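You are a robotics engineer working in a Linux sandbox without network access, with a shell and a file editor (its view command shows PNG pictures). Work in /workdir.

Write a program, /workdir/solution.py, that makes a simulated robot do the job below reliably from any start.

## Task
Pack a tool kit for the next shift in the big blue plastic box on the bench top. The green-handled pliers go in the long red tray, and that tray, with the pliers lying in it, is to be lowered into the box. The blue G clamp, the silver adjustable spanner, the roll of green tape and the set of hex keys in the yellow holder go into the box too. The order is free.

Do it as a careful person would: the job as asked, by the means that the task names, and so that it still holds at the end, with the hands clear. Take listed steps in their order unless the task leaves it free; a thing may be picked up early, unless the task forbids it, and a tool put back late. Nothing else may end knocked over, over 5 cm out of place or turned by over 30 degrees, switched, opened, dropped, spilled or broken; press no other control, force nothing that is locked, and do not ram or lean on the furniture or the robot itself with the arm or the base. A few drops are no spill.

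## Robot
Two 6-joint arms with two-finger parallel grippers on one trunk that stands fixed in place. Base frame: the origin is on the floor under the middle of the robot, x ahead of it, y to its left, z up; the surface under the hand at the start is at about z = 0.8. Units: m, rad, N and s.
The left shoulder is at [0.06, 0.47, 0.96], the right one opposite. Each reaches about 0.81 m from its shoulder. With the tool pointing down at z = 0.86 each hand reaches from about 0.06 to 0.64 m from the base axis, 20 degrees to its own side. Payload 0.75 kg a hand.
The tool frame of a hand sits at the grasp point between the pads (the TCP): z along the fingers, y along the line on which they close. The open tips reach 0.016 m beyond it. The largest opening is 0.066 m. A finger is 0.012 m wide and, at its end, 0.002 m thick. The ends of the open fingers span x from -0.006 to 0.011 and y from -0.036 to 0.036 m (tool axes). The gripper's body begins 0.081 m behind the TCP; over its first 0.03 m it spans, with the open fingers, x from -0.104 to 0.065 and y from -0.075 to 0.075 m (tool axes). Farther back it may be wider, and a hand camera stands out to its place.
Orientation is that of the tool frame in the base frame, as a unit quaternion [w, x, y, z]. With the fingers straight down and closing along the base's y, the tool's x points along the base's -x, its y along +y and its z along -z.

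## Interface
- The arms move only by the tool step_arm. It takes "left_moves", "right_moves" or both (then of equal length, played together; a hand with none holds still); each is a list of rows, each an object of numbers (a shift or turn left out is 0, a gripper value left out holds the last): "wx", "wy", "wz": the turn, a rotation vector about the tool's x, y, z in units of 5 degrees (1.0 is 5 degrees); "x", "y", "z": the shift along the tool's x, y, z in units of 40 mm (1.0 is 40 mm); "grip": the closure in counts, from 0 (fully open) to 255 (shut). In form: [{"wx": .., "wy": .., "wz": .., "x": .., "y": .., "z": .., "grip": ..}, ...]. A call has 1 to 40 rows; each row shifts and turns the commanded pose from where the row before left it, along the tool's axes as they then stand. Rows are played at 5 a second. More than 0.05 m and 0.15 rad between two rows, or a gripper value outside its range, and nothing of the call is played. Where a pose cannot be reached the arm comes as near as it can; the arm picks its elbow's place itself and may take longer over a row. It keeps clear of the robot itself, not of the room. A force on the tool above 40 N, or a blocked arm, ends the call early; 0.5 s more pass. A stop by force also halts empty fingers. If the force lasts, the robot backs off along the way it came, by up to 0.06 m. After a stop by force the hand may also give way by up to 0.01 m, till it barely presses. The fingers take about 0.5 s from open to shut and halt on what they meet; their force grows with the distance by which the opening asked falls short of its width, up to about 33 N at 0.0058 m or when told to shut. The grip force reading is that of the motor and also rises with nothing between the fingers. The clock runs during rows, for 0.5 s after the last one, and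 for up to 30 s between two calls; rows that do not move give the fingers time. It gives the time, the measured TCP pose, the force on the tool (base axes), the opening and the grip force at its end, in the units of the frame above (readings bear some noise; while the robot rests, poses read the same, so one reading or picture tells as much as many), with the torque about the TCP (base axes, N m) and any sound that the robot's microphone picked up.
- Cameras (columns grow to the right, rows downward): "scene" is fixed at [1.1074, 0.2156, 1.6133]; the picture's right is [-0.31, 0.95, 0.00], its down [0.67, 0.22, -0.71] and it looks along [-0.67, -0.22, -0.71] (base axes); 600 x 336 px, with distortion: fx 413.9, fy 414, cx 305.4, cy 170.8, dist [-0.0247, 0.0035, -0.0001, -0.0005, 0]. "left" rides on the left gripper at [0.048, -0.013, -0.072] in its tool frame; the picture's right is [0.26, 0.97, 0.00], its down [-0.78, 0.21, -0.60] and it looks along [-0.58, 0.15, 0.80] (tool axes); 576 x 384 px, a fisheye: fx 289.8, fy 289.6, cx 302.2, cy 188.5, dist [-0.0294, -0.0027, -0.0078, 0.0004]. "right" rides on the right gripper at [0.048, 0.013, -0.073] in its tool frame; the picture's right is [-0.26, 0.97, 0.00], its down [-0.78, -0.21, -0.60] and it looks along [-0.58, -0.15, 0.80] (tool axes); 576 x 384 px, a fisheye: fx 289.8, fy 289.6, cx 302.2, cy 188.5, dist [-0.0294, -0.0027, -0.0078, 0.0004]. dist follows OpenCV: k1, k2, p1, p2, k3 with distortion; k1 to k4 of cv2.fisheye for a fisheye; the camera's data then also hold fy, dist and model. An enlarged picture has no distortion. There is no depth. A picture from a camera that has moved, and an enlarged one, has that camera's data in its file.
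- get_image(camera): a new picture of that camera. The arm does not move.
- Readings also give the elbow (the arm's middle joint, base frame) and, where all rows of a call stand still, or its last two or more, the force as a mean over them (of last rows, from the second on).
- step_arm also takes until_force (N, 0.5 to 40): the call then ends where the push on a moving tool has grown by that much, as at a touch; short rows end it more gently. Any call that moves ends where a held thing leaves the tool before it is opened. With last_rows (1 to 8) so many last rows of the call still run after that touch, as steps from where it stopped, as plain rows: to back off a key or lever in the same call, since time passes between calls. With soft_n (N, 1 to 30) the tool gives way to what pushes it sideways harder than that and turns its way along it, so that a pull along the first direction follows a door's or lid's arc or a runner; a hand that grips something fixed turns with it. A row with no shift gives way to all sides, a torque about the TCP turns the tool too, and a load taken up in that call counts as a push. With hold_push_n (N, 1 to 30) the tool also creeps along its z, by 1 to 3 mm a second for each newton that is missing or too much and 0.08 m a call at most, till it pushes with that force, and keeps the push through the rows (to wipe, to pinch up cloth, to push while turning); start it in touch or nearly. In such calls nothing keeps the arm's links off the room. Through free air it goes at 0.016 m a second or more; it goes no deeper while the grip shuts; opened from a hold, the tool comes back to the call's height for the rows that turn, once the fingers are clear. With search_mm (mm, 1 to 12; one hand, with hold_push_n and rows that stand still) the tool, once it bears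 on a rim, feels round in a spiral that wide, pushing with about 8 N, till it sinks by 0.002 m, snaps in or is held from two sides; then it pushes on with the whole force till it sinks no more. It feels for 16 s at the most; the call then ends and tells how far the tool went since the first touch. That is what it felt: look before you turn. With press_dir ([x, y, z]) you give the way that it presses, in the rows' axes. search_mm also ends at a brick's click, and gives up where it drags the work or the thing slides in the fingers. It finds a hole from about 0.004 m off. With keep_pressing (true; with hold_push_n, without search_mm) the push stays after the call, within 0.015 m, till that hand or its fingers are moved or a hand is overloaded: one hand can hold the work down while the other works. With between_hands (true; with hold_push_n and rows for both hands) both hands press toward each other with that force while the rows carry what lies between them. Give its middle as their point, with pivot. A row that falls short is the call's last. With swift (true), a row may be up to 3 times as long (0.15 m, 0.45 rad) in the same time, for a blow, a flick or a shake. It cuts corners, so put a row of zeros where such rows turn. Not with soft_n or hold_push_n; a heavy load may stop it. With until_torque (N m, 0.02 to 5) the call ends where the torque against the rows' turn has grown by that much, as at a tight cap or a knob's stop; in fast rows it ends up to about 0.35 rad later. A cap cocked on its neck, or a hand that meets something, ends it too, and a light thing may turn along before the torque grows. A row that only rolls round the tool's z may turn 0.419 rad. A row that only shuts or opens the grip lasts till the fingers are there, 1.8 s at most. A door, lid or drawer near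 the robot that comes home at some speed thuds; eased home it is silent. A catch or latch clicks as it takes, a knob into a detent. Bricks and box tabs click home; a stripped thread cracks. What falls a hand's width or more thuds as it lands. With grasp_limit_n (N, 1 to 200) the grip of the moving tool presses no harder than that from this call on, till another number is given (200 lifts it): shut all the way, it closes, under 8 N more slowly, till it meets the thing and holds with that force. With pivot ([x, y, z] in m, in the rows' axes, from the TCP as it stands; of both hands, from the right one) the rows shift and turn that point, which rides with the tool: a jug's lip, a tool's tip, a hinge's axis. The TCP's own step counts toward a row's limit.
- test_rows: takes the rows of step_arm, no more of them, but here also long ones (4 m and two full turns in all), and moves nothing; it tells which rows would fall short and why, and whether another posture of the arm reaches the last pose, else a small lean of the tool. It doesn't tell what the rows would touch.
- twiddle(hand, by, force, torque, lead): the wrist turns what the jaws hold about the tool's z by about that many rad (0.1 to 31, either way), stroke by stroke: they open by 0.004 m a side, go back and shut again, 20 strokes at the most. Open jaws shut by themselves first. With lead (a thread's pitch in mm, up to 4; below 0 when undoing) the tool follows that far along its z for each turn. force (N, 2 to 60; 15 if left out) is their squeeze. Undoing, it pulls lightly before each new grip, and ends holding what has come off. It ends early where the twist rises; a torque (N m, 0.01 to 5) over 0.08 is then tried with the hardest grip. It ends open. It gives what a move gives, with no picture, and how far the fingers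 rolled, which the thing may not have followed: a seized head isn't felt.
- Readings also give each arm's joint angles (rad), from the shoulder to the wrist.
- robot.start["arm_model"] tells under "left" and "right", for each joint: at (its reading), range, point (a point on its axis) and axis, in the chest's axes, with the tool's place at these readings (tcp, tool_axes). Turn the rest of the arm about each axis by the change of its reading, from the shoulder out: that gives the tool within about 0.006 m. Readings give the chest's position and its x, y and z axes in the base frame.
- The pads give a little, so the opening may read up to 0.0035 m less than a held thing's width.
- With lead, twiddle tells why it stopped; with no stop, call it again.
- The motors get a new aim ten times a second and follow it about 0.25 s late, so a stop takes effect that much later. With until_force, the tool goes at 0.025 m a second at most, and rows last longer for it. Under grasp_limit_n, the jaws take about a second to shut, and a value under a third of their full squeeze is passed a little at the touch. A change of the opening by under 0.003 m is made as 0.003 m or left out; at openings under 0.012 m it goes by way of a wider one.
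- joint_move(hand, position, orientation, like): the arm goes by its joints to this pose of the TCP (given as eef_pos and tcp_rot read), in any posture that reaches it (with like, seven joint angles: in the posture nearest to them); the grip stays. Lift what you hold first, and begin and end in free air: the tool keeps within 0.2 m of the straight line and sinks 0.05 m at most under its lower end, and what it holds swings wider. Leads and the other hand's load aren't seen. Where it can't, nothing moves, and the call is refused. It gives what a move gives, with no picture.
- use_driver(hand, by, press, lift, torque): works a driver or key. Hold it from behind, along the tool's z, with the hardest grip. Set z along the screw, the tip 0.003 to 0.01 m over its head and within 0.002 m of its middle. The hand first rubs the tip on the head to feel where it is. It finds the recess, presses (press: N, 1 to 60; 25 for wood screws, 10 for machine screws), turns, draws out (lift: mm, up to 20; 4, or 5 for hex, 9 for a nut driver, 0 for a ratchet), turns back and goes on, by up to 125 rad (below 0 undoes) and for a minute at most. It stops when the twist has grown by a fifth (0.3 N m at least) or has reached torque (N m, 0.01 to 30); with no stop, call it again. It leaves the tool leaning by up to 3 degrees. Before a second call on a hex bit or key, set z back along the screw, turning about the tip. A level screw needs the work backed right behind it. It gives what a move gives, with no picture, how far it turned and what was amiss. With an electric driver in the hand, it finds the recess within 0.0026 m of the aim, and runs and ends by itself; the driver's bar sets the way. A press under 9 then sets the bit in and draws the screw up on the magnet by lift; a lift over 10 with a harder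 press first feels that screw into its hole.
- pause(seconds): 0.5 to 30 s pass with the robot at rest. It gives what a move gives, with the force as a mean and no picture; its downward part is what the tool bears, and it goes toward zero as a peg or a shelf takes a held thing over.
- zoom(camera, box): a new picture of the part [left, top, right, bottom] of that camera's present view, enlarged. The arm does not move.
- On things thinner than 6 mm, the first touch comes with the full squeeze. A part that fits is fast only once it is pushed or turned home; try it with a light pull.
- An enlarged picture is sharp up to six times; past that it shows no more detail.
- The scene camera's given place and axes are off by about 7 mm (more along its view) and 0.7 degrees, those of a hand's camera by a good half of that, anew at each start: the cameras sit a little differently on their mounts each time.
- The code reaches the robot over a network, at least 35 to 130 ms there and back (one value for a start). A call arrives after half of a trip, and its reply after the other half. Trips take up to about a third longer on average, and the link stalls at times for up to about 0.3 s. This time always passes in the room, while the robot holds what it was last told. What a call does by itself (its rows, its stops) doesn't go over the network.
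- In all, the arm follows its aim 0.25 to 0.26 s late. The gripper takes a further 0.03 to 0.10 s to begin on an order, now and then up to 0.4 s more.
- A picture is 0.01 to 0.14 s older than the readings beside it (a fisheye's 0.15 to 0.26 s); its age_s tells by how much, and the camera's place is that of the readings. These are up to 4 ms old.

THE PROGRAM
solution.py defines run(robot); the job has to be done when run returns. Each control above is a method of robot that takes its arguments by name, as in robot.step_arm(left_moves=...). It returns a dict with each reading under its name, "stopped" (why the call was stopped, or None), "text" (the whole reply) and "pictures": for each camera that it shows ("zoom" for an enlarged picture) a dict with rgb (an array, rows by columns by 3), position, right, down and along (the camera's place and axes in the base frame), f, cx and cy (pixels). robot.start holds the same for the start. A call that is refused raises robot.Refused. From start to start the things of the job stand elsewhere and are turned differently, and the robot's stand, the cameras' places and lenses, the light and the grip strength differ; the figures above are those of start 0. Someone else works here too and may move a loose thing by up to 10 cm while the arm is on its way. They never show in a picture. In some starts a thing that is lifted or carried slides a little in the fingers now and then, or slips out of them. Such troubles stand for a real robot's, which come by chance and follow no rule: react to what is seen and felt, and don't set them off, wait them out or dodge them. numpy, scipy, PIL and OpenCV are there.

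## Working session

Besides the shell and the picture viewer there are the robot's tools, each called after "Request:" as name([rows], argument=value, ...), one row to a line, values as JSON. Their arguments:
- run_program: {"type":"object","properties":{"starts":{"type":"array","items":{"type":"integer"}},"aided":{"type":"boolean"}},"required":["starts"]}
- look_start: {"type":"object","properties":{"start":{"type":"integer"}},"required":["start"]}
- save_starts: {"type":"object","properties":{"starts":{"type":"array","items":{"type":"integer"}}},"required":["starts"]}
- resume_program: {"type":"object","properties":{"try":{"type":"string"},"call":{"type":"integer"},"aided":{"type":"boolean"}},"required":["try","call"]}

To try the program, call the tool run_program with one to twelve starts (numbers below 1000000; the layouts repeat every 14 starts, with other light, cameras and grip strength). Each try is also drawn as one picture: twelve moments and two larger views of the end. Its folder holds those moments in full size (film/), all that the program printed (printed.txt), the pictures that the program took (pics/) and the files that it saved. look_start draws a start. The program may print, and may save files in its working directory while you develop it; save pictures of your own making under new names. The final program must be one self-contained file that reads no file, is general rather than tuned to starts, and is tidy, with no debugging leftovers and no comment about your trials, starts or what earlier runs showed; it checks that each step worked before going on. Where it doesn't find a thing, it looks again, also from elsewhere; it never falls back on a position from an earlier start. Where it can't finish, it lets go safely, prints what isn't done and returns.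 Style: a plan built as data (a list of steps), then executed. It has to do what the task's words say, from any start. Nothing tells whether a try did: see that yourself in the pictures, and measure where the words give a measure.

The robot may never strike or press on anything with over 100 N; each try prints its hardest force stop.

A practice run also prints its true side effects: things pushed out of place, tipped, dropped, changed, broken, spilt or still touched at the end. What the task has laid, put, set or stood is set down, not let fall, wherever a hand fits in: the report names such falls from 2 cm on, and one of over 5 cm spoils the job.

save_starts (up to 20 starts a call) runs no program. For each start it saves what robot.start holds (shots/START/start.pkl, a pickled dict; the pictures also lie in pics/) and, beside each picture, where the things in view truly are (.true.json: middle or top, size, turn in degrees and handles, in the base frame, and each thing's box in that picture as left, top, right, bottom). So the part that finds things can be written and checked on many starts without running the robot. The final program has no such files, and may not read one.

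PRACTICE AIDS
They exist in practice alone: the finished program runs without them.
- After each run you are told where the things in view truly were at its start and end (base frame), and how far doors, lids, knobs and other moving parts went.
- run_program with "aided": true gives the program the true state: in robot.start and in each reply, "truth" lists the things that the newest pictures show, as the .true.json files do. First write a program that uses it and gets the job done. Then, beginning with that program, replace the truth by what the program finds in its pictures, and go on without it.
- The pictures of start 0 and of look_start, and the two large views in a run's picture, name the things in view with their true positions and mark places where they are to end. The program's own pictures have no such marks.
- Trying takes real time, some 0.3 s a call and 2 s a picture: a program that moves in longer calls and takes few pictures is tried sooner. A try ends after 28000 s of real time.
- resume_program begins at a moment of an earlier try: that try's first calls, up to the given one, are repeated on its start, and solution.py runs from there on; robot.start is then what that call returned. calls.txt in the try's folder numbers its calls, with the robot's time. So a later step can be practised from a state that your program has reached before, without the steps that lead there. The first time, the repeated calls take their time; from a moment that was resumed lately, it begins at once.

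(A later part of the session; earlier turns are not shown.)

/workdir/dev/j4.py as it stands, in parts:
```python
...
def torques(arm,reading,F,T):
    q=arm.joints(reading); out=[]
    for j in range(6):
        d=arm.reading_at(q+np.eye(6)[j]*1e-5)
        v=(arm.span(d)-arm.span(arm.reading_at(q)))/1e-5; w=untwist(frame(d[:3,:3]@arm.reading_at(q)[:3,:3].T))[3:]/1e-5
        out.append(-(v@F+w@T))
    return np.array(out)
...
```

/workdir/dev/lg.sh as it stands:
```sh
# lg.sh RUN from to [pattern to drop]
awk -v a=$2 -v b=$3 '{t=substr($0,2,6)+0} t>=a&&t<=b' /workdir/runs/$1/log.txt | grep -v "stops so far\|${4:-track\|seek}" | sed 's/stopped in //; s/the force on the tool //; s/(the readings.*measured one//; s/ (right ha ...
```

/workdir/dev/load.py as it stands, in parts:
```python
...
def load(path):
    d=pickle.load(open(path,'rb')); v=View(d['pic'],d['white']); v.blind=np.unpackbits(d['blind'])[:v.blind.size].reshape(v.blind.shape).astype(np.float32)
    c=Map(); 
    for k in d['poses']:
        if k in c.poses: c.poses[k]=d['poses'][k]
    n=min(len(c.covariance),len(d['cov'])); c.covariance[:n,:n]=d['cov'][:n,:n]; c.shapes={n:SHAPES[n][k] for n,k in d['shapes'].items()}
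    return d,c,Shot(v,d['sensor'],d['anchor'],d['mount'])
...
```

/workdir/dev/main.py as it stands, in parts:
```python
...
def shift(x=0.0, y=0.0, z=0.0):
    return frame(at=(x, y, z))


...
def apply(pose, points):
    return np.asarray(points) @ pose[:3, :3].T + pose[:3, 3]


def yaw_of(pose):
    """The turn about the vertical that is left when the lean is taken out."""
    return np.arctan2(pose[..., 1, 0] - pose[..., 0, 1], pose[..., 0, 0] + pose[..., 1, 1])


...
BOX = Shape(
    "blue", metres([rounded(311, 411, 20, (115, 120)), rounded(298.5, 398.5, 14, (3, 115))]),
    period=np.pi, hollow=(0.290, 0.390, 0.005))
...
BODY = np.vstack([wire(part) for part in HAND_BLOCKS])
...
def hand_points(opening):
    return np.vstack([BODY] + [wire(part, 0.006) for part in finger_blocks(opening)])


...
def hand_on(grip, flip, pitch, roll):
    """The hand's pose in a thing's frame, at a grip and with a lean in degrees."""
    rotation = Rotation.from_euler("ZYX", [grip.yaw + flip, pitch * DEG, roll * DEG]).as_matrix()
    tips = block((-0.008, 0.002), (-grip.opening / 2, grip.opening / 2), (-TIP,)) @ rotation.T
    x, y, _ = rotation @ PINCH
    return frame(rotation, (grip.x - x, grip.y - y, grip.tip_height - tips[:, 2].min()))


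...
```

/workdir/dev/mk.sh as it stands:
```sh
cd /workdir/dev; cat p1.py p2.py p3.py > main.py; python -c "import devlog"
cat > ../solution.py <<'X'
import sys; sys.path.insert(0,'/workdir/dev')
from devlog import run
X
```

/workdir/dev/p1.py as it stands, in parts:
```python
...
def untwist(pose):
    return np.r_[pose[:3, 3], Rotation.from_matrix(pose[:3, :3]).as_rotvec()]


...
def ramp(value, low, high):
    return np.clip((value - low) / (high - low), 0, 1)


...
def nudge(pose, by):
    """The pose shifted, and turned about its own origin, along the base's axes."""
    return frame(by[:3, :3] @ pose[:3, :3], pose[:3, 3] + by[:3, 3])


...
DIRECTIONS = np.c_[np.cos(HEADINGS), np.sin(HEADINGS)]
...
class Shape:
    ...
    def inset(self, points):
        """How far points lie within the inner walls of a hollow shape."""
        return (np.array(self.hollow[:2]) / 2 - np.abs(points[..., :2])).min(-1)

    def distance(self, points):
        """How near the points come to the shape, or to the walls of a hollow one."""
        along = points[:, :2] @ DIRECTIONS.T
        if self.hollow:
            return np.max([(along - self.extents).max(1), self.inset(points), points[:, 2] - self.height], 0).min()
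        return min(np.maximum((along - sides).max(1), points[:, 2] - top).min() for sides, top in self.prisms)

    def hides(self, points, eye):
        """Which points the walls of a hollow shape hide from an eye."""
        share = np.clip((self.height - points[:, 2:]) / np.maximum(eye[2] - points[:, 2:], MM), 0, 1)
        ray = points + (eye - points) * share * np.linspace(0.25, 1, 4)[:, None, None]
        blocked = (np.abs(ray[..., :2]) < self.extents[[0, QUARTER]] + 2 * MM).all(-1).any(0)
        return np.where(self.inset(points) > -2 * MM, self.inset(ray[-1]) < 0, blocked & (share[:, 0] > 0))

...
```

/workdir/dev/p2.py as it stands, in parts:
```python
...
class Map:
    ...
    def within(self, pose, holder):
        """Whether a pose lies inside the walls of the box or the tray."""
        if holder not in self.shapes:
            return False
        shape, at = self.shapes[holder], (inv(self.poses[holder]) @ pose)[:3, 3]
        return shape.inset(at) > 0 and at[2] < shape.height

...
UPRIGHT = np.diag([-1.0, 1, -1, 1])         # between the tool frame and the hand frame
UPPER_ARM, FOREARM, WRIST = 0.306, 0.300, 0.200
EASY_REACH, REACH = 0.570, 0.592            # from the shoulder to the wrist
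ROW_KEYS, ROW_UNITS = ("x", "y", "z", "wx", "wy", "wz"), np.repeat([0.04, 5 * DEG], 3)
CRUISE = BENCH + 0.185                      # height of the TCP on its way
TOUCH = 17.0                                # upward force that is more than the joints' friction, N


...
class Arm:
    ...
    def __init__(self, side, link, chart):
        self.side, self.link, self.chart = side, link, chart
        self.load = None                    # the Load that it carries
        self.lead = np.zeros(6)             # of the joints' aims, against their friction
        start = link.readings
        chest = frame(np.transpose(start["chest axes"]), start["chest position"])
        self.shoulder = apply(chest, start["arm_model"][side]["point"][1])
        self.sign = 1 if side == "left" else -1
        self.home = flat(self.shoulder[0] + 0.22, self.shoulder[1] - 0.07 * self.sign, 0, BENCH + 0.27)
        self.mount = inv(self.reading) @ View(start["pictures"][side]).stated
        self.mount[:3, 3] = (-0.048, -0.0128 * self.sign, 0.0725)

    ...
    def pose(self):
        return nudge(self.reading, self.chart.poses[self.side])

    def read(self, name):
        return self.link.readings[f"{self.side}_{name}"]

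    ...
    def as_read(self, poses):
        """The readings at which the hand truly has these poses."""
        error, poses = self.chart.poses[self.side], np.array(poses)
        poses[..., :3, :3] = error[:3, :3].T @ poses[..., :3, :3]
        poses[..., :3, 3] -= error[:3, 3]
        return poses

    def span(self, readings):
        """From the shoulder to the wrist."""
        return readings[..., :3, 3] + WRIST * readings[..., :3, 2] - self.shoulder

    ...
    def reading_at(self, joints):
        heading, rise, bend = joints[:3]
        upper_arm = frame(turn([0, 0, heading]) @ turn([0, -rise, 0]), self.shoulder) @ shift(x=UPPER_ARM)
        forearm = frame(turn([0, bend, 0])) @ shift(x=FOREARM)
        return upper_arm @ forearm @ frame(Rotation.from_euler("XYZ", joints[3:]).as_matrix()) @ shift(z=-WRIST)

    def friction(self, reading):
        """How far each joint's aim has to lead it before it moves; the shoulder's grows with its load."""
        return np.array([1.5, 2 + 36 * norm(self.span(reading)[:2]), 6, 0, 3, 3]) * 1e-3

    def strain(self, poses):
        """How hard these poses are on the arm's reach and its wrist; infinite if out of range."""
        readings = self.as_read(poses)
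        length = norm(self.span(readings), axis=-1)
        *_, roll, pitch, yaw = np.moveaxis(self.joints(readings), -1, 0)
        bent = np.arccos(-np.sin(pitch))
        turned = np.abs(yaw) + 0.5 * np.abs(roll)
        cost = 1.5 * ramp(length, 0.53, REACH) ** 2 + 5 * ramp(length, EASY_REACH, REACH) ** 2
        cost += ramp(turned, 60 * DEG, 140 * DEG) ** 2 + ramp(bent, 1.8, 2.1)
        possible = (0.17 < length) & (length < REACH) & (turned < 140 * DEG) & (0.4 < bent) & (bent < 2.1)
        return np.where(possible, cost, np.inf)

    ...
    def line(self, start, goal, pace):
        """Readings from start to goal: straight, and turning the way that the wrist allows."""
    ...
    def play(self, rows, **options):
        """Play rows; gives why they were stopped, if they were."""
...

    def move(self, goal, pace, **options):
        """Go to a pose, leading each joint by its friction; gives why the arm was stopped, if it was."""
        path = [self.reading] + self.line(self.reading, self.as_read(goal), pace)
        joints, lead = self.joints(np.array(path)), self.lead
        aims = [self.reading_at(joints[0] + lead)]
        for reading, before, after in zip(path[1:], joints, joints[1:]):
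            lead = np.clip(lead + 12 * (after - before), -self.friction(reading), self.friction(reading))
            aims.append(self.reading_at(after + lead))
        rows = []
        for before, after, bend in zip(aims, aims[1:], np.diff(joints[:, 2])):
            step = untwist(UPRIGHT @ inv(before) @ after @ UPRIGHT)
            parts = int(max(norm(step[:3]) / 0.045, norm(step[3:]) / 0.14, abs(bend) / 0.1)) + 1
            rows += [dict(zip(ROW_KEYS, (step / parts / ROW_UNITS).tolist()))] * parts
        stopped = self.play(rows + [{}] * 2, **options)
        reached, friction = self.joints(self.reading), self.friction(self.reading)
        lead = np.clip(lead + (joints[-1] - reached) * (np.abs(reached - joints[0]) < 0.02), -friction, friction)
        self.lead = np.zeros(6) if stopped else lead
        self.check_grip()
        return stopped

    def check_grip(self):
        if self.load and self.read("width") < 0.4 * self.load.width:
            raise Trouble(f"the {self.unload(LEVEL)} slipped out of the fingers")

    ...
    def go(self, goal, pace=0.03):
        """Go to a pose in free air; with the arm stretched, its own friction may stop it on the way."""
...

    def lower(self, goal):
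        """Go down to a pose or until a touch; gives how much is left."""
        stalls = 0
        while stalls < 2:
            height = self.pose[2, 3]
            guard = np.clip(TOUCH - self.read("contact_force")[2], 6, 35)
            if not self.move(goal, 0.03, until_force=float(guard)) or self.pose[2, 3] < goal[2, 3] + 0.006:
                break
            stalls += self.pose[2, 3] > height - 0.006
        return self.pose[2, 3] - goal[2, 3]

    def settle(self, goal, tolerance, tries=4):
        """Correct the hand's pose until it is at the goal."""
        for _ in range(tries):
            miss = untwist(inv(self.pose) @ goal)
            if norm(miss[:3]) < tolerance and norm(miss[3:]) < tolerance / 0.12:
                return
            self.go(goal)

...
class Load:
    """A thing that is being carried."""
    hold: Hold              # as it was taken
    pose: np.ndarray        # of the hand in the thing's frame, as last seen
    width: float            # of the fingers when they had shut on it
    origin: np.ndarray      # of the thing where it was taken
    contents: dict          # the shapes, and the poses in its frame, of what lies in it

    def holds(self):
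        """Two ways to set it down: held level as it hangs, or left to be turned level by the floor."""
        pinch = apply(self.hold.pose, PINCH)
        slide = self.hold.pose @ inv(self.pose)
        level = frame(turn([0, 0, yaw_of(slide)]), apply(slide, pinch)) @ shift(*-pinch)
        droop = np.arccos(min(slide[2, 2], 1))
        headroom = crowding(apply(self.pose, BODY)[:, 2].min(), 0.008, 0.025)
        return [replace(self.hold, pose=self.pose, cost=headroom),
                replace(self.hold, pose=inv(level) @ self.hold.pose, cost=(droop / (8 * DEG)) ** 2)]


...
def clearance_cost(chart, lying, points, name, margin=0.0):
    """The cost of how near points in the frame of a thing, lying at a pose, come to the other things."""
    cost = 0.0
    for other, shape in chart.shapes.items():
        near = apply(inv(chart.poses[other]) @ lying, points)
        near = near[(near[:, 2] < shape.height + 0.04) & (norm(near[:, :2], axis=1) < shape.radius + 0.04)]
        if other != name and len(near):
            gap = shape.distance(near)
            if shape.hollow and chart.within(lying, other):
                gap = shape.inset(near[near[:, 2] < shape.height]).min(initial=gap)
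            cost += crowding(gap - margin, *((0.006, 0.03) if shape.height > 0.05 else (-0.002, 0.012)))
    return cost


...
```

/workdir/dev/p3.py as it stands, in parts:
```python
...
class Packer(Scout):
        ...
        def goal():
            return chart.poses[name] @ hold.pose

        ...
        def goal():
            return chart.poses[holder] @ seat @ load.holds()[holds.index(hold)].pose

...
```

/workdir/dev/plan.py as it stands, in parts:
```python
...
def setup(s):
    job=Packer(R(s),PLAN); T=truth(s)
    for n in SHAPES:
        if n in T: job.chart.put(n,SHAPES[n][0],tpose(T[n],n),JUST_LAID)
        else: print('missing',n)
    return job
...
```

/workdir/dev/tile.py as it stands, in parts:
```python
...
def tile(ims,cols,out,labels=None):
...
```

```bash
cd /workdir/dev; sh lg.sh 009_start1 88 114 seek | cut -c1-170; sh lg.sh 009_start0 60 78 seek | grep "pliers\|held\|grip" | cut -c1-170; cat tile.py; python tile.py 2>/dev/null
```

```text
[  88.3]   v18 left track tray 1.00/0.89 ok (498.1 387.4 800.1 | -0.0 0.3 yaw -159.7) err [0.1 2.4 0.1] yaw -0.7
[  88.3]   v18 left track pliers 1.00/0.20 ok (316.8 433.8 799.5 | -0.1 -0.1 yaw 178.2) err [1.  4.3 1.5] yaw 0.2
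[  88.3]   v18 left track hex keys 0.91/0.85 ok (674.5 281.6 800.0 | -0.0 -0.0 yaw 2.8) err [-0.5  3.6 -0. ] yaw -0.2
[  88.3] CHOSE pliers 0 (-12.0 0.0 3.0 | 0.0 0.0 yaw 0.0) L 487
[  88.3] PICK pliers left cost 0.00 hand (26.0 0.0 19.5 | 0.0 0.0 yaw 180.0) armerr [ 5.1 -3.8 -0.3] [ 1.1  4.5 -0.4]
[  89.8]    #41 l2 F [13 -2 -1] w 60.0 grip 23 gf 0.1
[  92.4]    #42 l10 F [12 -2  1] w 60.0 -> (290.8 434.4 985.0 | 0.1 0.1 yaw -1.8) miss [0.4 1.2 2.7] 0.7 L332
[  92.4]   v19 scene track box 0.97/1.00 ok (441.0 71.6 800.1 | 0.1 0.1 yaw -1.0) err [-1.   4.6  0.1] yaw 0.0
[  92.4]   v19 scene track tray 1.00/1.00 ok (498.5 389.0 800.4 | -0.2 0.5 yaw -158.8) err [0.5 4.  0.4] yaw 0.2
[  92.4]   v19 scene track pliers 1.00/1.00 ok (316.7 433.7 799.5 | -0.1 -0.1 yaw 178.2) err [0.9 4.2 1.5] yaw 0.2
[  92.4]   v19 scene track clamp 0.82/0.31 ok (444.8 -211.7 800.1 | -0.0 0.1 yaw -5.8) err [-2.2  4.3  0.1] yaw 0.2
[  92.4]   v19 scene track spanner 0.92/1.00 ok (459.8 -369.2 800.0 | -0.1 -0.1 yaw 157.2) err [-1.2  3.8 -0. ] yaw 0.2
[  92.4]   v19 scene track tape 1.00/1.00 ok (702.0 -156.1 800.0 | -0.0 0.0 yaw 2.6) err [-0.   4.9 -0. ] yaw 0.0
[  92.4]   v19 scene track hex keys 0.86/1.00 ok (674.4 281.6 800.0 | 0.0 -0.0 yaw 2.7) err [-0.6  3.6 -0. ] yaw -0.3
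[  93.7]   v20 left track box 1.00/0.11 FAIL (441.0 71.5 800.1 | 0.1 0.1 yaw -1.0) err [-1.   4.5  0.1] yaw 0.0
[  93.7]   v20 left track tray 1.00/0.72 ok (498.1 389.2 800.4 | -0.4 0.4 yaw -158.6) err [0.1 4.2 0.4] yaw 0.4
[  93.7]   v20 left track pliers 0.95/1.00 ok (315.9 433.4 799.4 | -0.1 -0.2 yaw 178.4) err [0.1 3.9 1.4] yaw 0.4
[  93.7]   v20 left track hex keys 0.96/0.36 ok (674.2 282.3 800.0 | 0.0 -0.0 yaw 2.9) err [-0.8  4.3 -0. ] yaw -0.1
[ 100.4]    #46 l7g F [ 1 -1  8] w 60.0 -> (289.9 434.1 859.0 | 0.1 0.2 yaw -1.6) miss [ 0.4 -0.4  0.4] 0.5 L264
[ 101.5]   v21 left track tray 1.00/0.76 ok (498.2 389.5 801.0 | -1.6 1.0 yaw -158.4) err [0.2 4.5 1. ] yaw 0.6
[ 101.5]   v21 left track pliers 0.94/1.00 ok (314.1 432.8 799.4 | -0.1 -0.2 yaw 178.8) err [-1.7  3.3  1.4] yaw 0.8
[ 101.5]   v21 left track hex keys 0.96/0.59 ok (674.2 282.3 800.0 | 0.0 -0.0 yaw 2.9) err [-0.8  4.3 -0. ] yaw -0.1
[ 103.0]    #49 l3 F [ 4 -1  5] w 60.0 -> (288.0 433.7 849.0 | 0.1 0.2 yaw -1.4) miss [-1.2 -0.8 -0.9] 0.6 L258
[ 105.0]    #50 l3g F [ 2 -1  8] w 60.0 -> (288.0 433.7 822.0 | 0.1 0.2 yaw -1.4) miss [1.9 0.2 1.6] 0.2 L254
[ 106.2]    #51 l3 F [ 2 -1  7] w 60.0 -> (288.0 433.7 819.0 | 0.1 0.2 yaw -1.4) miss [ 0.7  0.6 -0.3] 0.1 L252
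[ 107.9]    #52 l2 F [ 0  1 10] w 33.4 grip 255 gf 32.6
[ 110.1]    #53 l8 F [  1   0 -14] w 33.0 -> (288.6 434.3 858.3 | 0.2 0.3 yaw -1.2) miss [-3.4 -0.1 -3.6] 0.7 L262
[ 111.2]   v22 held 0.90/0.69 in hand (22.1 0.7 -26.4 | -2.4 -20.7 yaw -179.1) world (307.3 434.6 828.3 | -2.7 -21.7 yaw 179.7)
[ 111.2] LAY
[ 111.2] CHOSE pliers 0 (-12.0 0.0 3.0 | 0.0 0.0 yaw 0.0) L 426
[ 113.9]    TEXT ['row 8: the held thing left the tool; the commanded pose is now the measured one']
[ 113.9] TROUBLE the pliers slipped out of the fingers
[  63.7]   v16 left track pliers 0.94/1.00 ok (369.9 388.8 799.8 | -0.0 -0.3 yaw 123.3) err [-3.8  4.9  1.9] yaw 0.3
[  69.6]    #27 l2 F [ 0 -1  6] w 32.9 grip 255 gf 33.3
[  72.8]   v17 held 0.91/0.69 in hand (26.1 0.2 -18.3 | -0.1 -1.3 yaw -178.6) world (365.1 388.5 836.6 | 0.1 -2.3 yaw 125.1)
[  72.8] CHOSE pliers 0 (12.0 -0.0 3.0 | 0.0 0.0 yaw 180.0) L 562
import sys,cv2,numpy as np
def tile(ims,cols,out,labels=None):
    ims=[cv2.imread(i) if isinstance(i,str) else i for i in ims]
    H=max(i.shape[0] for i in ims);W=max(i.shape[1] for i in ims)
    rows=(len(ims)+cols-1)//cols
    o=np.zeros((rows*H,cols*W,3),np.uint8)
    for k,i in enumerate(ims):
        r,c=divmod(k,cols); o[r*H:r*H+i.shape[0],c*W:c*W+i.shape[1]]=i
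        if labels: cv2.putText(o,str(labels[k]),(c*W+4,r*H+16),0,.5,(0,255,255),1)
    cv2.imwrite(out,o)
if __name__=='__main__':
    tile(sys.argv[3:],int(sys.argv[2]),sys.argv[1],[s.split('/')[-1] for s in sys.argv[3:]])
```

```bash
cd /workdir/dev; python - <<'E'
import pickle,cv2,numpy as np
from tile import tile
ims=[]
for r,n in (('009_start1',21),('009_start1',22),('009_start0',16),('009_start0',17)):
    d=pickle.load(open(f'../runs/{r}/shots/{n:03d}.pkl','rb'))
    im=d['pic']['rgb'][...,::-1]
    ims.append(np.ascontiguousarray(im))
tile(ims,2,'t.png')
E
```

```text
(no output)
```

View /workdir/dev/t.png

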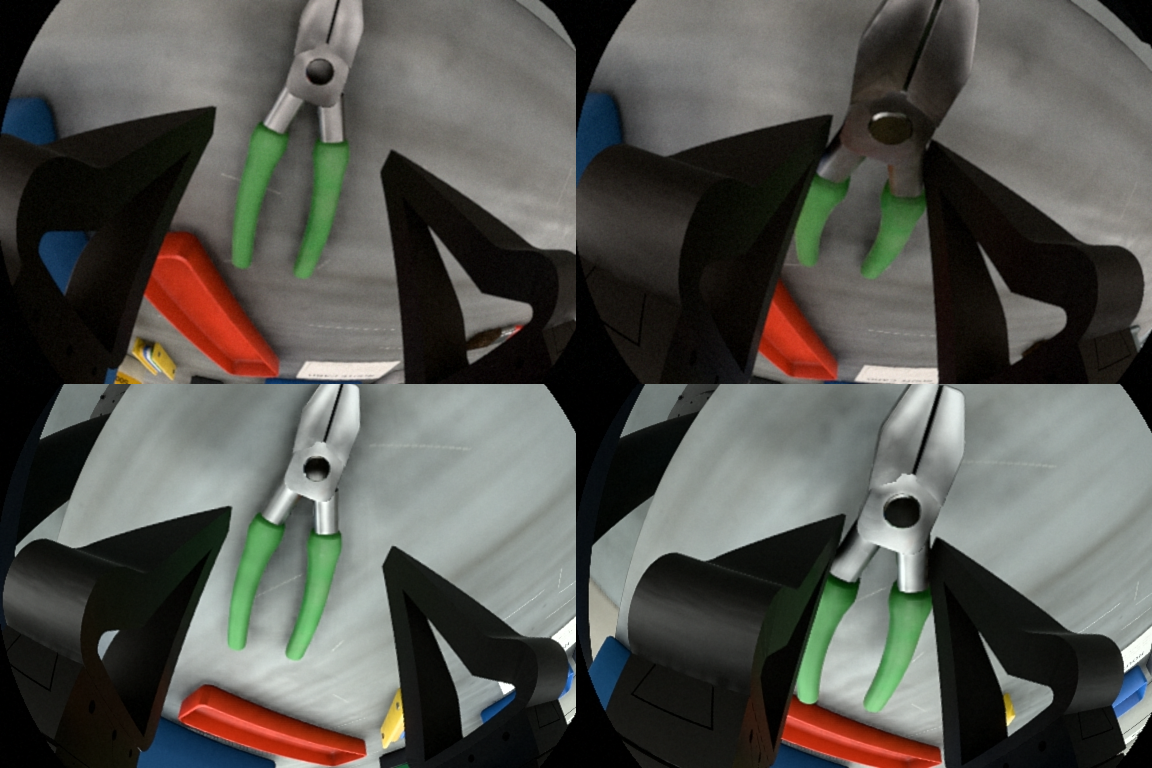

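```bash
cd /workdir/dev; python j4.py; cat plan.py; cat plan2.py
```

```text
0 left mrad/Nm [ 3.92  6.75  3.68  1.7   7.43 30.29] const [  2.28   1.21 -10.43  11.18  -2.84  -2.74] [50.24 17.14] sd [1.84 3.9  5.55 4.1  5.47 5.99] of [ 2.31 15.48  8.6   4.1   5.97  6.15]
      [0.03 0.4  0.92] sd0.33 [0.77 2.82 3.2 ] sd0.16 [-0.23  1.99 -2.31] sd0.33 [-0.04  0.07  0.12] sd0.08 [-0.03  0.34  0.34] sd0.09 [ 0.02 -0.01  0.19] sd0.05
0 right mrad/Nm [ 2.86  7.14  5.03 26.67  8.77 43.17] const [  1.82   5.24 -21.6  -13.52  -4.07  -4.63] [61.26 76.03] sd [2.51 3.52 6.07 3.04 4.26 4.22] of [ 2.71 16.38  9.94  3.38  5.53  4.6 ]
      [-0.11  0.44  0.12] sd0.31 [0.86 2.84 5.37] sd0.30 [-0.2   1.79 -0.08] sd0.25 [-0.02  0.24  2.31] sd0.04 [-0.05  0.4   0.02] sd0.15 [-0.01  0.04  0.41] sd0.04
2 left mrad/Nm [ 3.63  6.81  3.59 21.01  9.44 30.51] const [  3.28  13.52  -5.36   7.26 -18.63  -2.27] [85.48 95.99] sd [2.12 3.32 4.78 3.46 3.43 5.06] of [ 2.55 15.94  8.09  3.75  4.99  5.23]
      [0.02 0.39 0.68] sd0.42 [0.8  2.76 4.4 ] sd0.25 [-0.28  1.98 -1.87] sd0.25 [-0.04 -0.05 -1.11] sd0.04 [-0.02  0.41 -0.26] sd0.07 [0.01 0.01 0.22] sd0.04
2 right mrad/Nm [ 3.94  6.75  4.19  4.61 11.31 37.29] const [ -0.9    2.74 -14.24 -14.94   2.22  -1.04] [44.9   3.31] sd [2.63 3.53 5.23 3.98 4.24 6.8 ] of [ 2.95 14.18  8.78  3.99  6.    6.98]
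      [-0.04  0.19 -1.05] sd0.28 [0.75 2.66 5.56] sd0.22 [-0.22  1.9  -0.88] sd0.21 [ 0.01 -0.08 -1.4 ] sd0.00 [-0.02  0.4  -0.18] sd0.09 [-0.02  0.03  0.74] sd0.03
5 left mrad/Nm [ 4.03  6.75  3.73  9.28 11.02 22.7 ] const [ 1.56 12.11 -3.56 14.12 -3.12  0.63] [41.34 21.  ] sd [2.53 2.49 3.04 3.62 3.06 5.29] of [ 2.85 15.68  6.38  3.69  4.58  5.39]
      [ 0.02  0.24 -0.58] sd0.27 [0.75 2.79 3.64] sd0.21 [-0.24  1.63 -0.77] sd0.22 [-0.    0.07 -0.3 ] sd0.02 [-0.02  0.31 -0.01] sd0.11 [ 0.01 -0.    0.43] sd0.04
5 right mrad/Nm [ 3.55  6.51  4.35  8.47 10.83 44.7 ] const [ -0.03   4.26 -20.03 -14.69  -1.3   -3.18] [47.54 44.84] sd [2.38 2.68 4.02 4.12 3.   6.25] of [ 2.69 15.88  7.74  4.19  4.72  6.69]
      [-0.05  0.35 -0.37] sd0.36 [0.81 2.98 5.44] sd0.26 [-0.3   1.74 -1.35] sd0.22 [-0.03  0.15  0.96] sd0.00 [-0.03  0.34  0.07] sd0.10 [-0.01  0.04  0.57] sd0.04
from load import *
import json,sys,time
NAMES={'parts tote':'box','pin tray':'tray','pliers':'pliers','g clamp':'clamp','adjustable spanner':'spanner','insulating tape':'tape','hex key set':'hex keys'}
def truth(s):
    T={}
    for k in (s,s+14,s+28):
        for f in glob.glob(f'../shots/{k}/pics/*.true.json'):
            d=json.load(open(f))
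            for t in (d if isinstance(d,list) else d['things']):
                if t['name'] in NAMES: T.setdefault(NAMES[t['name']],t)
    return T
class R:
    Refused=KeyError
    def __init__(s,k): s.start=pickle.load(open(f'../shots/{k}/start.pkl','rb'))
def setup(s):
    job=Packer(R(s),PLAN); T=truth(s)
    for n in SHAPES:
        if n in T: job.chart.put(n,SHAPES[n][0],tpose(T[n],n),JUST_LAID)
        else: print('missing',n)
    return job
def desc(h):
    e=Rotation.from_matrix(h.pose[:3,:3]).as_euler('ZYX',degrees=True)
    return f"{h.arm.side[0]} g({h.grip.x*1000:.0f},{h.grip.y*1000:.0f}) p{e[1]:.0f} r{e[2]:.0f} c{h.cost:.1f}"
if __name__=='__main__':
  for s in range(14):
    job=setup(s); c=job.chart; out=[]
    for n in SHAPES:
        if n=='box' or n not in c.shapes: continue
        hs=holds_on(c,job.arms,n)
        if not hs: out.append(n+': NONE'); continue
        h=hs[0]; P=c.poses[n]@h.pose
        gap=BOX.distance(apply(inv(c.poses['box'])@P,hand_points(h.grip.opening)))
        out.append(f"{n[:4]}: {desc(h)} L{norm(h.arm.span(P))*1000:.0f} b{gap*1000:.0f}")
    print(s,' | '.join(out))
from plan import *
ims=[]; import os; ASIDE=os.environ.get("ASIDE")
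for s in (map(int,sys.argv[1:]) if sys.argv[1:] else range(14)):
    job=setup(s); c=job.chart; out=[]; t=time.process_time()
    for step in PLAN:
        try:
            for n in ([step.holder] if step.holder=='tray' else ['clamp'] if step.thing=='tray' and ASIDE else []):
                if room_beside(c,n,c.poses[n])<ROOM:
                    h,P=place_aside(c,holds_on(c,job.arms,n)); out.append(f'ASIDE {n} {desc(h)} {((P-c.poses[n])[:2,3]*1000).round()} {np.degrees(wrap(yaw_of(P)-yaw_of(c.poses[n]))):.0f}'); c.poses[n]=P
            hold,seat=job.choose(step,holds_on(c,job.arms,step.thing),job.later_places(step))
        except Trouble as e: out.append(str(e)); continue
        new=c.poses[step.holder]@seat
        P=new@hold.pose
        gap=BOX.distance(apply(inv(c.poses['box'])@P,hand_points(hold.grip.width+.012)))
        out.append(f"{step.thing[:4]}: {desc(hold)} L{norm(hold.arm.span(c.poses[step.thing]@hold.pose))*1000:.0f}/{norm(hold.arm.span(shift(z=.14)@P))*1000:.0f} b{gap*1000:.0f}"+(f" T{place_in_box.total:.0f}" if step.holder=='box' else ''))
        if step.carrying: c.poses['pliers']=new@inv(c.poses['tray'])@c.poses['pliers']
        c.poses[step.thing]=new; job.made.add(step)
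    print(s,' | '.join(out),all(map(job.done,PLAN)),'%.0fs'%(time.process_time()-t))
    im=np.full((300,240,3),255,np.uint8)
    for n in c.shapes:
        for part in c.shapes[n].seen+c.shapes[n].bare:
            p=hull(apply(shift(*-c.poses['box'][:3,3])@c.poses[n],part)); cv2.polylines(im,[np.c_[120-p[:,1]*650,150-p[:,0]*650].astype(np.int32)],True,(0,0,0))
    ims.append(im)
tile(ims,7,'t.png')
```

```bash
cd /workdir/dev; python - <<'E'
import pickle,numpy as np
L=pickle.load(open('../runs/007_start0/log.pkl','rb'))
e=L['log'][5]; print(e['r'].keys()); print(e['r'].get('text','')[:1500])
E
sed -n 1,12p ../runs/009_start1/calls.txt | cut -c1-200
```

```text
dict_keys(['stopped', 't', 'left_eef_pos', 'left_tcp_rot', 'left_contact_force', 'left_mean force', 'left_wrist_torque', 'left_width', 'left_gripper_force', 'left_joint angles', 'left_elbow', 'right_eef_pos', 'right_tcp_rot', 'right_contact_force', 'right_mean force', 'right_wrist_torque', 'right_width', 'right_gripper_force', 'right_joint angles', 'right_elbow', "left joints allow a turn about the tool's z of", "right joints allow a turn about the tool's z of", 'chest position', 'chest axes'])

1 5.5 s step_arm
2 8.5 s step_arm
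3 8.6 s zoom
4 8.7 s zoom
5 8.8 s zoom
6 10.0 s pause
7 10.1 s get_image
8 11.2 s pause
9 11.3 s get_image
10 43.1 s step_arm
11 44.1 s pause
12 44.2 s get_image
```

```bash
cd /workdir/dev; python - <<'E'
import pickle,numpy as np
for st in (0,2,5):
  L=pickle.load(open(f'../runs/007_start{st}/log.pkl','rb'))
  for s in ('left','right'):
    d=np.array([np.array(e['r'][s+'_contact_force'])-e['r'][s+'_mean force'] for e in L['log'] if s+'_mean force' in e['r']])
    print(st,s,len(d),len(L['log']),d.mean(0).round(2),d.std(0).round(2),np.median(abs(d),0).round(2))
e=L['log'][7]; print({k:(v if k!='r' else 0) for k,v in e.items() if k not in('paths',)}.keys()); print(e['r']['left_mean force'],e['r']['left_contact_force'])
E
sed 's/arm.read(.contact_force.)/arm.read("mean force")/' j4.py > j5.py; python j5.py | grep sd0
```

```text
0 left 101 101 [0.12 0.05 0.05] [1.02 0.54 0.72] [0.73 0.41 0.48]
0 right 101 101 [0.03 0.09 0.04] [0.94 0.57 0.65] [0.59 0.41 0.39]
2 left 101 101 [-0.06  0.04 -0.03] [1.09 0.59 0.7 ] [0.59 0.39 0.47]
2 right 101 101 [0.08 0.02 0.01] [1.02 0.58 0.68] [0.67 0.3  0.51]
5 left 101 101 [-0.09  0.06 -0.01] [1.01 0.49 0.68] [0.63 0.34 0.44]
5 right 101 101 [0.12 0.08 0.05] [1.3  0.63 0.77] [0.62 0.36 0.51]
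dict_keys(['r'])
[1.46, -0.44, 6.04] [1.0, 0.2, 6.3]
      [ 0.09  0.2  -0.08] sd0.21 [0.82 2.83 4.88] sd0.11 [-0.26  2.01 -1.54] sd0.21 [-0.04  0.07  0.12] sd0.08 [-0.03  0.34  0.34] sd0.09 [ 0.02 -0.01  0.19] sd0.05
      [-0.07  0.26 -0.12] sd0.17 [0.82 2.86 5.13] sd0.14 [-0.21  1.72 -0.6 ] sd0.23 [-0.02  0.24  2.31] sd0.04 [-0.05  0.4   0.02] sd0.15 [-0.01  0.04  0.41] sd0.04
      [ 0.11  0.22 -0.23] sd0.19 [0.83 2.72 5.28] sd0.19 [-0.26  1.96 -1.19] sd0.16 [-0.04 -0.05 -1.11] sd0.04 [-0.02  0.41 -0.26] sd0.07 [0.01 0.01 0.22] sd0.04
      [-0.15  0.17  0.37] sd0.20 [0.74 2.55 5.6 ] sd0.17 [-0.25  1.83 -1.36] sd0.14 [ 0.01 -0.08 -1.4 ] sd0.00 [-0.02  0.4  -0.18] sd0.09 [-0.02  0.03  0.74] sd0.03
      [ 0.05  0.25 -0.08] sd0.18 [0.78 2.83 4.63] sd0.17 [-0.21  1.57 -0.86] sd0.15 [-0.    0.07 -0.3 ] sd0.02 [-0.02  0.31 -0.01] sd0.11 [ 0.01 -0.    0.43] sd0.04
      [-0.1   0.19 -0.27] sd0.21 [0.84 2.89 4.32] sd0.15 [-0.24  1.66 -0.73] sd0.16 [-0.03  0.15  0.96] sd0.00 [-0.03  0.34  0.07] sd0.10 [-0.01  0.04  0.57] sd0.04
```

```bash
cd /workdir/dev; cp p1.py p1.bak; cp p2.py p2.bak; cp p3.py p3.bak; python - <<'E'
import re
s=open('p2.py').read()
s=s.replace('''EASY_REACH, REACH = 0.570, 0.592            # from the shoulder to the wrist
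''','''EASY_REACH, REACH = 0.555, 0.574            # from the shoulder to the wrist
GIVE = np.array([3.8, 6.8, 3.8, 10, 10, 30]) * 1e-3     # of the joints, rad per N m
IDLE = np.array([0, 0.8, -0.25, 0, 0, 0])               # their torques in free air, friction aside
''')
s=s.replace('''TOUCH = 17.0                                # upward force that is more than the joints' friction, N
''','''TOUCH = 3.0                                 # upward force on the hand that tells of a touch, N
''')
s=s.replace('''        self.lead = np.zeros(6)             # of the joints' aims, against their friction
''','')
a=s.index('    def friction(self, reading):'); b=s.index('    def strain(self, poses):')
s=s[:a]+'''    def torques(self, reading, force, moment):
        """What the joints bear for a force and a moment at the wrist."""
        joints = self.joints(reading)
        moved = np.array([self.reading_at(joints + step) for step in 1e-5 * np.eye(6)])
        turns = Rotation.from_matrix(moved[:, :3, :3] @ reading[:3, :3].T).as_rotvec()
        return -((self.span(moved) - self.span(reading)) @ force + turns @ moment) / 1e-5

    @property
    def effort(self):
        force = self.link.readings.get(f"{self.side}_mean force", self.read("contact_force"))
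        return self.torques(self.reading, force, self.read("wrist_torque"))

    def friction(self, reading):
        """The torque that each joint needs to move; the shoulder's grows with the arm's overhang."""
        return np.array([0.25, 0.8 + 4.5 * norm(self.span(reading)[:2]), 1.85, 0.1, 0.35, 0.03])

    def burden(self, way):
        """The downward force on the hand, once it has moved up (way 1) or down (way -1)."""
        return (self.effort - IDLE - way * self.friction(self.reading))[1] / norm(self.span(self.reading)[:2])

'''+s[b:]
s=s.replace("cost = 1.5 * ramp(length, 0.53, REACH) ** 2 + 5 * ramp(length, EASY_REACH, REACH) ** 2","cost = 1.5 * ramp(length, 0.52, REACH) ** 2 + 3 * ramp(length, EASY_REACH, REACH) ** 2")
a=s.index('    def move(self, goal, pace, **options):'); b=s.index('    def check_grip(self):')
s=s[:a]+'''    def aims(self, path):
        """The commands that lead the soft joints along a path of readings, beginning with the present one."""
        weight = np.array([0, 0, -self.load.weight if self.load else 0])
        joints, effort, aims = self.joints(np.array(path)), self.effort, []
        for reading, angles, change in zip(path, joints, np.diff(joints, axis=0, prepend=joints[:1])):
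            idle = IDLE + self.torques(reading, weight, np.cross(weight, WRIST * reading[:3, 2]))
            if not aims:
                share = (effort - idle) / self.friction(reading)
                limits = np.clip(share, -1.5, -0.95), np.clip(share, 0.95, 1.5)
            else:
                share = np.clip(share + 600 * change, *limits)
            aims.append(self.reading_at(angles + GIVE * (idle + share * self.friction(reading))))
        return aims

    def move(self, goal, pace):
        """Go to a pose in a straight line; gives why the arm was stopped, if it was."""
        aims, rows = self.aims([self.reading] + self.line(self.reading, self.as_read(goal), pace)), []
        for before, after, bend in zip(aims, aims[1:], np.diff(self.joints(np.array(aims))[:, 2])):
            step = untwist(UPRIGHT @ inv(before) @ after @ UPRIGHT)
            parts = int(max(norm(step[:3]) / 0.045, norm(step[3:]) / 0.14, abs(bend) / 0.1)) + 1
            rows += [dict(zip(ROW_KEYS, (step / parts / ROW_UNITS).tolist()))] * parts
        stopped = self.play(rows + [{}] * 2)
        self.check_grip()
        return stopped

'''+s[b:]
a=s.index('    def lower(self, goal):'); b=s.index('    def settle(self')
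s=s[:a]+'''    def lower(self, goal):
        """Go down to a pose in short steps, until the hand bears on something; gives how much is left."""
        for reading in self.line(self.reading, self.as_read(goal), 0.04 * norm(self.span(self.reading)[:2])):
            self.go(nudge(reading, self.chart.poses[self.side]), 0.01)
            if self.burden(-1) < -TOUCH:
                break
        return self.pose[2, 3] - goal[2, 3]

'''+s[b:]
s=s.replace('''    contents: dict          # the shapes, and the poses in its frame, of what lies in it
''','''    contents: dict          # the shapes, and the poses in its frame, of what lies in it
    weight: float = 0.0
''')
s=s.replace('''            gap = shape.distance(near)
            if shape.hollow and chart.within(lying, other):
                gap = shape.inset(near[near[:, 2] < shape.height]).min(initial=gap)
''','''            gap = shape.distance(near, shape.hollow and chart.within(lying, other))
''')
open('p2.py','w').write(s)
s=open('p1.py').read()
a=s.index('    def distance(self, points):'); b=s.index('    def hides(')
s=s[:a]+'''    def distance(self, points, from_within=False):
        """How near the points come to the shape, or from within to the walls of a hollow one."""
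        if from_within:
            return np.maximum(self.inset(points), points[:, 2] - self.height).min()
        along = points[:, :2] @ DIRECTIONS.T
        return min(np.maximum((along - sides).max(1), points[:, 2] - top).min() for sides, top in self.prisms)

'''+s[b:]
open('p1.py','w').write(s)
E
grep -n "distance(" p?.py plan*.py; sh mk.sh; python plan.py
```

```text
p1.py:216:    def distance(self, points, from_within=False):
p2.py:453:            gap = shape.distance(near, shape.hollow and chart.within(lying, other))
p2.py:580:    return BOX.distance(apply(inv(chart.poses["box"]) @ pose, spot[:1]))
plan.py:32:        gap=BOX.distance(apply(inv(c.poses['box'])@P,hand_points(h.grip.opening)))
plan2.py:14:        gap=BOX.distance(apply(inv(c.poses['box'])@P,hand_points(hold.grip.width+.012)))
0 tray: l g(0,-31) p-10 r0 c0.1 L501 b57 | plie: l g(29,0) p0 r0 c0.0 L312 b189 | clam: r g(14,39) p-10 r8 c1.1 L370 b21 | span: r g(18,1) p0 r0 c0.0 L394 b168 | tape: r g(-12,21) p-25 r0 c0.4 L531 b51 | hex : l g(0,0) p-10 r0 c0.2 L531 b149
1 tray: l g(10,31) p0 r0 c0.2 L378 b25 | plie: l g(31,0) p-10 r0 c1.3 L204 b80 | clam: r g(-36,6) p-25 r-0 c4.6 L388 b28 | span: r g(18,1) p0 r0 c0.0 L404 b148 | tape: r g(-21,-12) p-44 r0 c5.3 L567 b16 | hex : l g(0,0) p-18 r-30 c6.2 L564 b13
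2 tray: l g(0,-31) p0 r0 c0.0 L448 b50 | plie: l g(29,0) p0 r0 c0.0 L320 b233 | clam: r g(14,39) p18 r0 c0.5 L525 b23 | span: r g(18,1) p0 r0 c0.0 L366 b214 | tape: r g(12,21) p-18 r0 c0.2 L506 b154 | hex : l g(0,0) p-25 r16 c1.7 L538 b60
3 tray: l g(0,-31) p0 r0 c0.0 L408 b49 | plie: l g(29,0) p0 r0 c0.0 L400 b242 | clam: r g(14,39) p0 r0 c0.0 L443 b66 | span: r g(18,1) p0 r0 c0.0 L447 b250 | tape: r g(21,12) p-38 r0 c1.0 L544 b47 | hex : l g(0,0) p-38 r0 c0.9 L526 b84
4 tray: l g(0,31) p0 r0 c0.0 L424 b58 | plie: l g(29,0) p0 r0 c0.0 L347 b125 | clam: r g(-36,6) p-25 r-0 c4.5 L326 b28 | span: r g(18,1) p0 r0 c0.0 L364 b200 | tape: r g(-21,12) p-44 r0 c2.9 L560 b91 | hex : l g(0,0) p-32 r-16 c1.8 L527 b29
5 tray: l g(0,31) p0 r0 c0.0 L368 b45 | plie: l g(29,0) p0 r0 c0.0 L386 b219 | clam: r g(14,39) p-10 r24 c3.0 L330 b17 | span: r g(18,1) p0 r0 c0.0 L339 b226 | tape: r g(12,21) p-32 r0 c0.5 L524 b31 | hex : l g(0,0) p-10 r0 c0.1 L520 b49
6 tray: l g(0,31) p-10 r0 c0.1 L402 b29 | plie: l g(29,0) p0 r0 c0.1 L411 b140 | clam: r g(14,39) p-25 r16 c1.8 L331 b26 | span: r g(18,1) p0 r0 c0.0 L391 b169 | tape: r g(-21,12) p-25 r0 c0.3 L523 b116 | hex : l g(0,0) p-32 r16 c1.8 L530 b83
7 tray: l g(0,31) p0 r0 c0.0 L344 b78 | plie: l g(29,0) p0 r0 c0.0 L320 b236 | clam: r g(14,39) p0 r0 c0.0 L336 b74 | span: r g(18,1) p0 r0 c0.0 L525 b165 | tape: r g(24,0) p-32 r0 c0.7 L535 b89 | hex : l g(0,0) p-10 r0 c0.1 L520 b76
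8 tray: l g(0,-31) p0 r0 c0.0 L378 b51 | plie: l g(29,0) p0 r0 c0.0 L322 b259 | clam: r g(14,39) p0 r0 c0.0 L490 b55 | span: r g(18,1) p0 r0 c0.0 L471 b176 | tape: r g(-12,-21) p-44 r0 c2.3 L554 b121 | hex : l g(0,0) p-25 r0 c0.4 L522 b195
9 tray: l g(0,-31) p10 r0 c0.2 L491 b25 | plie: l g(29,0) p0 r0 c0.0 L253 b209 | clam: r g(14,39) p0 r0 c0.0 L338 b75 | span: r g(18,1) p0 r0 c0.0 L266 b149 | tape: r g(-21,12) p-44 r-8 c4.8 L557 b23 | hex : l g(0,0) p0 r0 c0.0 L475 b82
10 tray: l g(0,-31) p0 r0 c0.0 L409 b43 | plie: l g(29,0) p0 r0 c0.0 L294 b144 | clam: r g(14,39) p-18 r24 c3.3 L385 b15 | span: r g(18,1) p0 r0 c0.0 L347 b211 | tape: r g(-12,21) p-38 r0 c1.6 L543 b19 | hex : l g(0,0) p-38 r-24 c2.6 L528 b30
11 tray: l g(0,-31) p0 r0 c0.0 L397 b117 | plie: l g(29,0) p0 r0 c0.0 L335 b338 | clam: r g(14,39) p10 r24 c3.1 L392 b16 | span: r g(18,1) p0 r0 c0.0 L385 b138 | tape: r g(0,24) p-38 r0 c0.9 L539 b70 | hex : l g(0,0) p-38 r16 c2.4 L546 b46
12 tray: l g(0,-31) p0 r0 c0.0 L425 b78 | plie: l g(29,0) p0 r0 c0.0 L467 b208 | clam: r g(14,39) p0 r0 c0.5 L414 b21 | span: r g(18,1) p0 r0 c0.0 L375 b155 | tape: r g(-24,0) p-25 r0 c0.4 L528 b95 | hex : l g(0,0) p0 r-16 c1.5 L542 b98
13 tray: l g(0,31) p-10 r0 c0.9 L460 b17 | plie: l g(29,0) p0 r0 c0.0 L445 b108 | clam: r g(14,39) p0 r0 c0.0 L443 b45 | span: r g(18,1) p0 r0 c0.0 L332 b130 | tape: NONE | hex : l g(0,0) p-38 r-8 c1.9 L548 b67
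```

```bash
cd /workdir/dev; cat > q1.py <<'E'
from plan import *
import main
for s,n in ((13,'tape'),(1,'tape'),(1,'hex keys'),(9,'tape'),(4,'tape')):
    job=setup(s); c=job.chart; print(s,n,c.poses[n][:2,3],c.poses['box'][:2,3],np.degrees(yaw_of(c.poses['box'])))
    out=[]
    for g in c.shapes[n].grips:
      for flip,pitch,roll in itertools.product((0,np.pi),(-18,-25,-32,-38,-44,-50,-55),(0,8,-8,16,-16,24,-24,30,-30)):
        if abs(roll)>g.roll+8: continue
        pose=hand_on(g,flip,pitch,roll)
        for arm in job.arms:
            P=c.poses[n]@pose; L=norm(arm.span(shift(z=.03)@P)); L0=norm(arm.span(P))
            if L<.59:
                gap=BOX.distance(apply(inv(c.poses['box'])@P,hand_points(g.opening)))
                if gap>.008: out.append((round(L*1000),round(L0*1000),round(gap*1000),round(apply(pose,BODY)[:,2].min()*1000),arm.side[0],round(g.x*1000),round(g.y*1000),pitch,roll))
    print([o for o in sorted(out) if abs(o[-2])<=44][:4]); print(sorted(out)[:4])
E
python q1.py
```

```text
13 tape [ 0.7  -0.21] [0.47 0.  ] 4.0
[(576, 575, 11, 17, 'r', 0, -24, -44, 0), (590, 589, 13, 13, 'r', 12, -21, -44, -16)]
[(551, 552, 13, -1, 'r', 0, -24, -55, 0), (562, 561, 11, 7, 'r', 0, -24, -50, 0), (569, 569, 27, -2, 'r', 0, -24, -55, 8), (576, 575, 11, 17, 'r', 0, -24, -44, 0)]
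1 tape [ 0.7  -0.16] [0.44 0.07] -1.0
[(568, 567, 16, 17, 'r', -21, -12, -44, 0), (570, 569, 31, 15, 'r', -21, -12, -44, 8), (574, 573, 24, 13, 'r', 0, 24, -44, -16), (575, 574, 24, 13, 'r', -12, -21, -44, -16)]
[(540, 541, 16, -1, 'r', -21, -12, -55, 0), (542, 543, 30, -2, 'r', -21, -12, -55, 8), (549, 549, 42, -4, 'r', -21, -12, -55, 16), (552, 552, 16, 7, 'r', -21, -12, -50, 0)]
1 hex keys [0.68 0.28] [0.44 0.07] -1.0
[(567, 564, 13, 49, 'l', 0, 0, -18, -30), (570, 566, 8, 52, 'l', 0, 0, -18, -24)]
[(567, 564, 13, 49, 'l', 0, 0, -18, -30), (570, 566, 8, 52, 'l', 0, 0, -18, -24)]
9 tape [ 0.61 -0.1 ] [0.36 0.06] 178.0
[(551, 550, 22, 13, 'r', -12, 21, -44, 16), (555, 553, 9, 24, 'r', -12, 21, -38, 8), (558, 557, 23, 15, 'r', -21, 12, -44, -8), (564, 561, 15, 41, 'r', 0, 24, -25, 16)]
[(526, 526, 20, -4, 'r', -12, 21, -55, 16), (536, 536, 21, 3, 'r', -12, 21, -50, 16), (539, 540, 23, -2, 'r', -21, 12, -55, -8), (547, 547, 23, 6, 'r', -21, 12, -50, -8)]
4 tape [ 0.74 -0.28] [0.51 0.05] -89.99999999999999
[(546, 545, 108, 13, 'r', -24, 0, -44, -16), (546, 545, 132, 13, 'r', 12, -21, -44, 16), (555, 554, 119, 15, 'r', 12, -21, -44, 8), (559, 558, 121, 15, 'r', -24, 0, -44, -8)]
[(522, 522, 131, -4, 'r', 12, -21, -55, 16), (523, 524, 118, -4, 'r', -24, 0, -55, -16), (531, 531, 117, -2, 'r', 12, -21, -55, 8), (532, 532, 131, 3, 'r', 12, -21, -50, 16)]
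```

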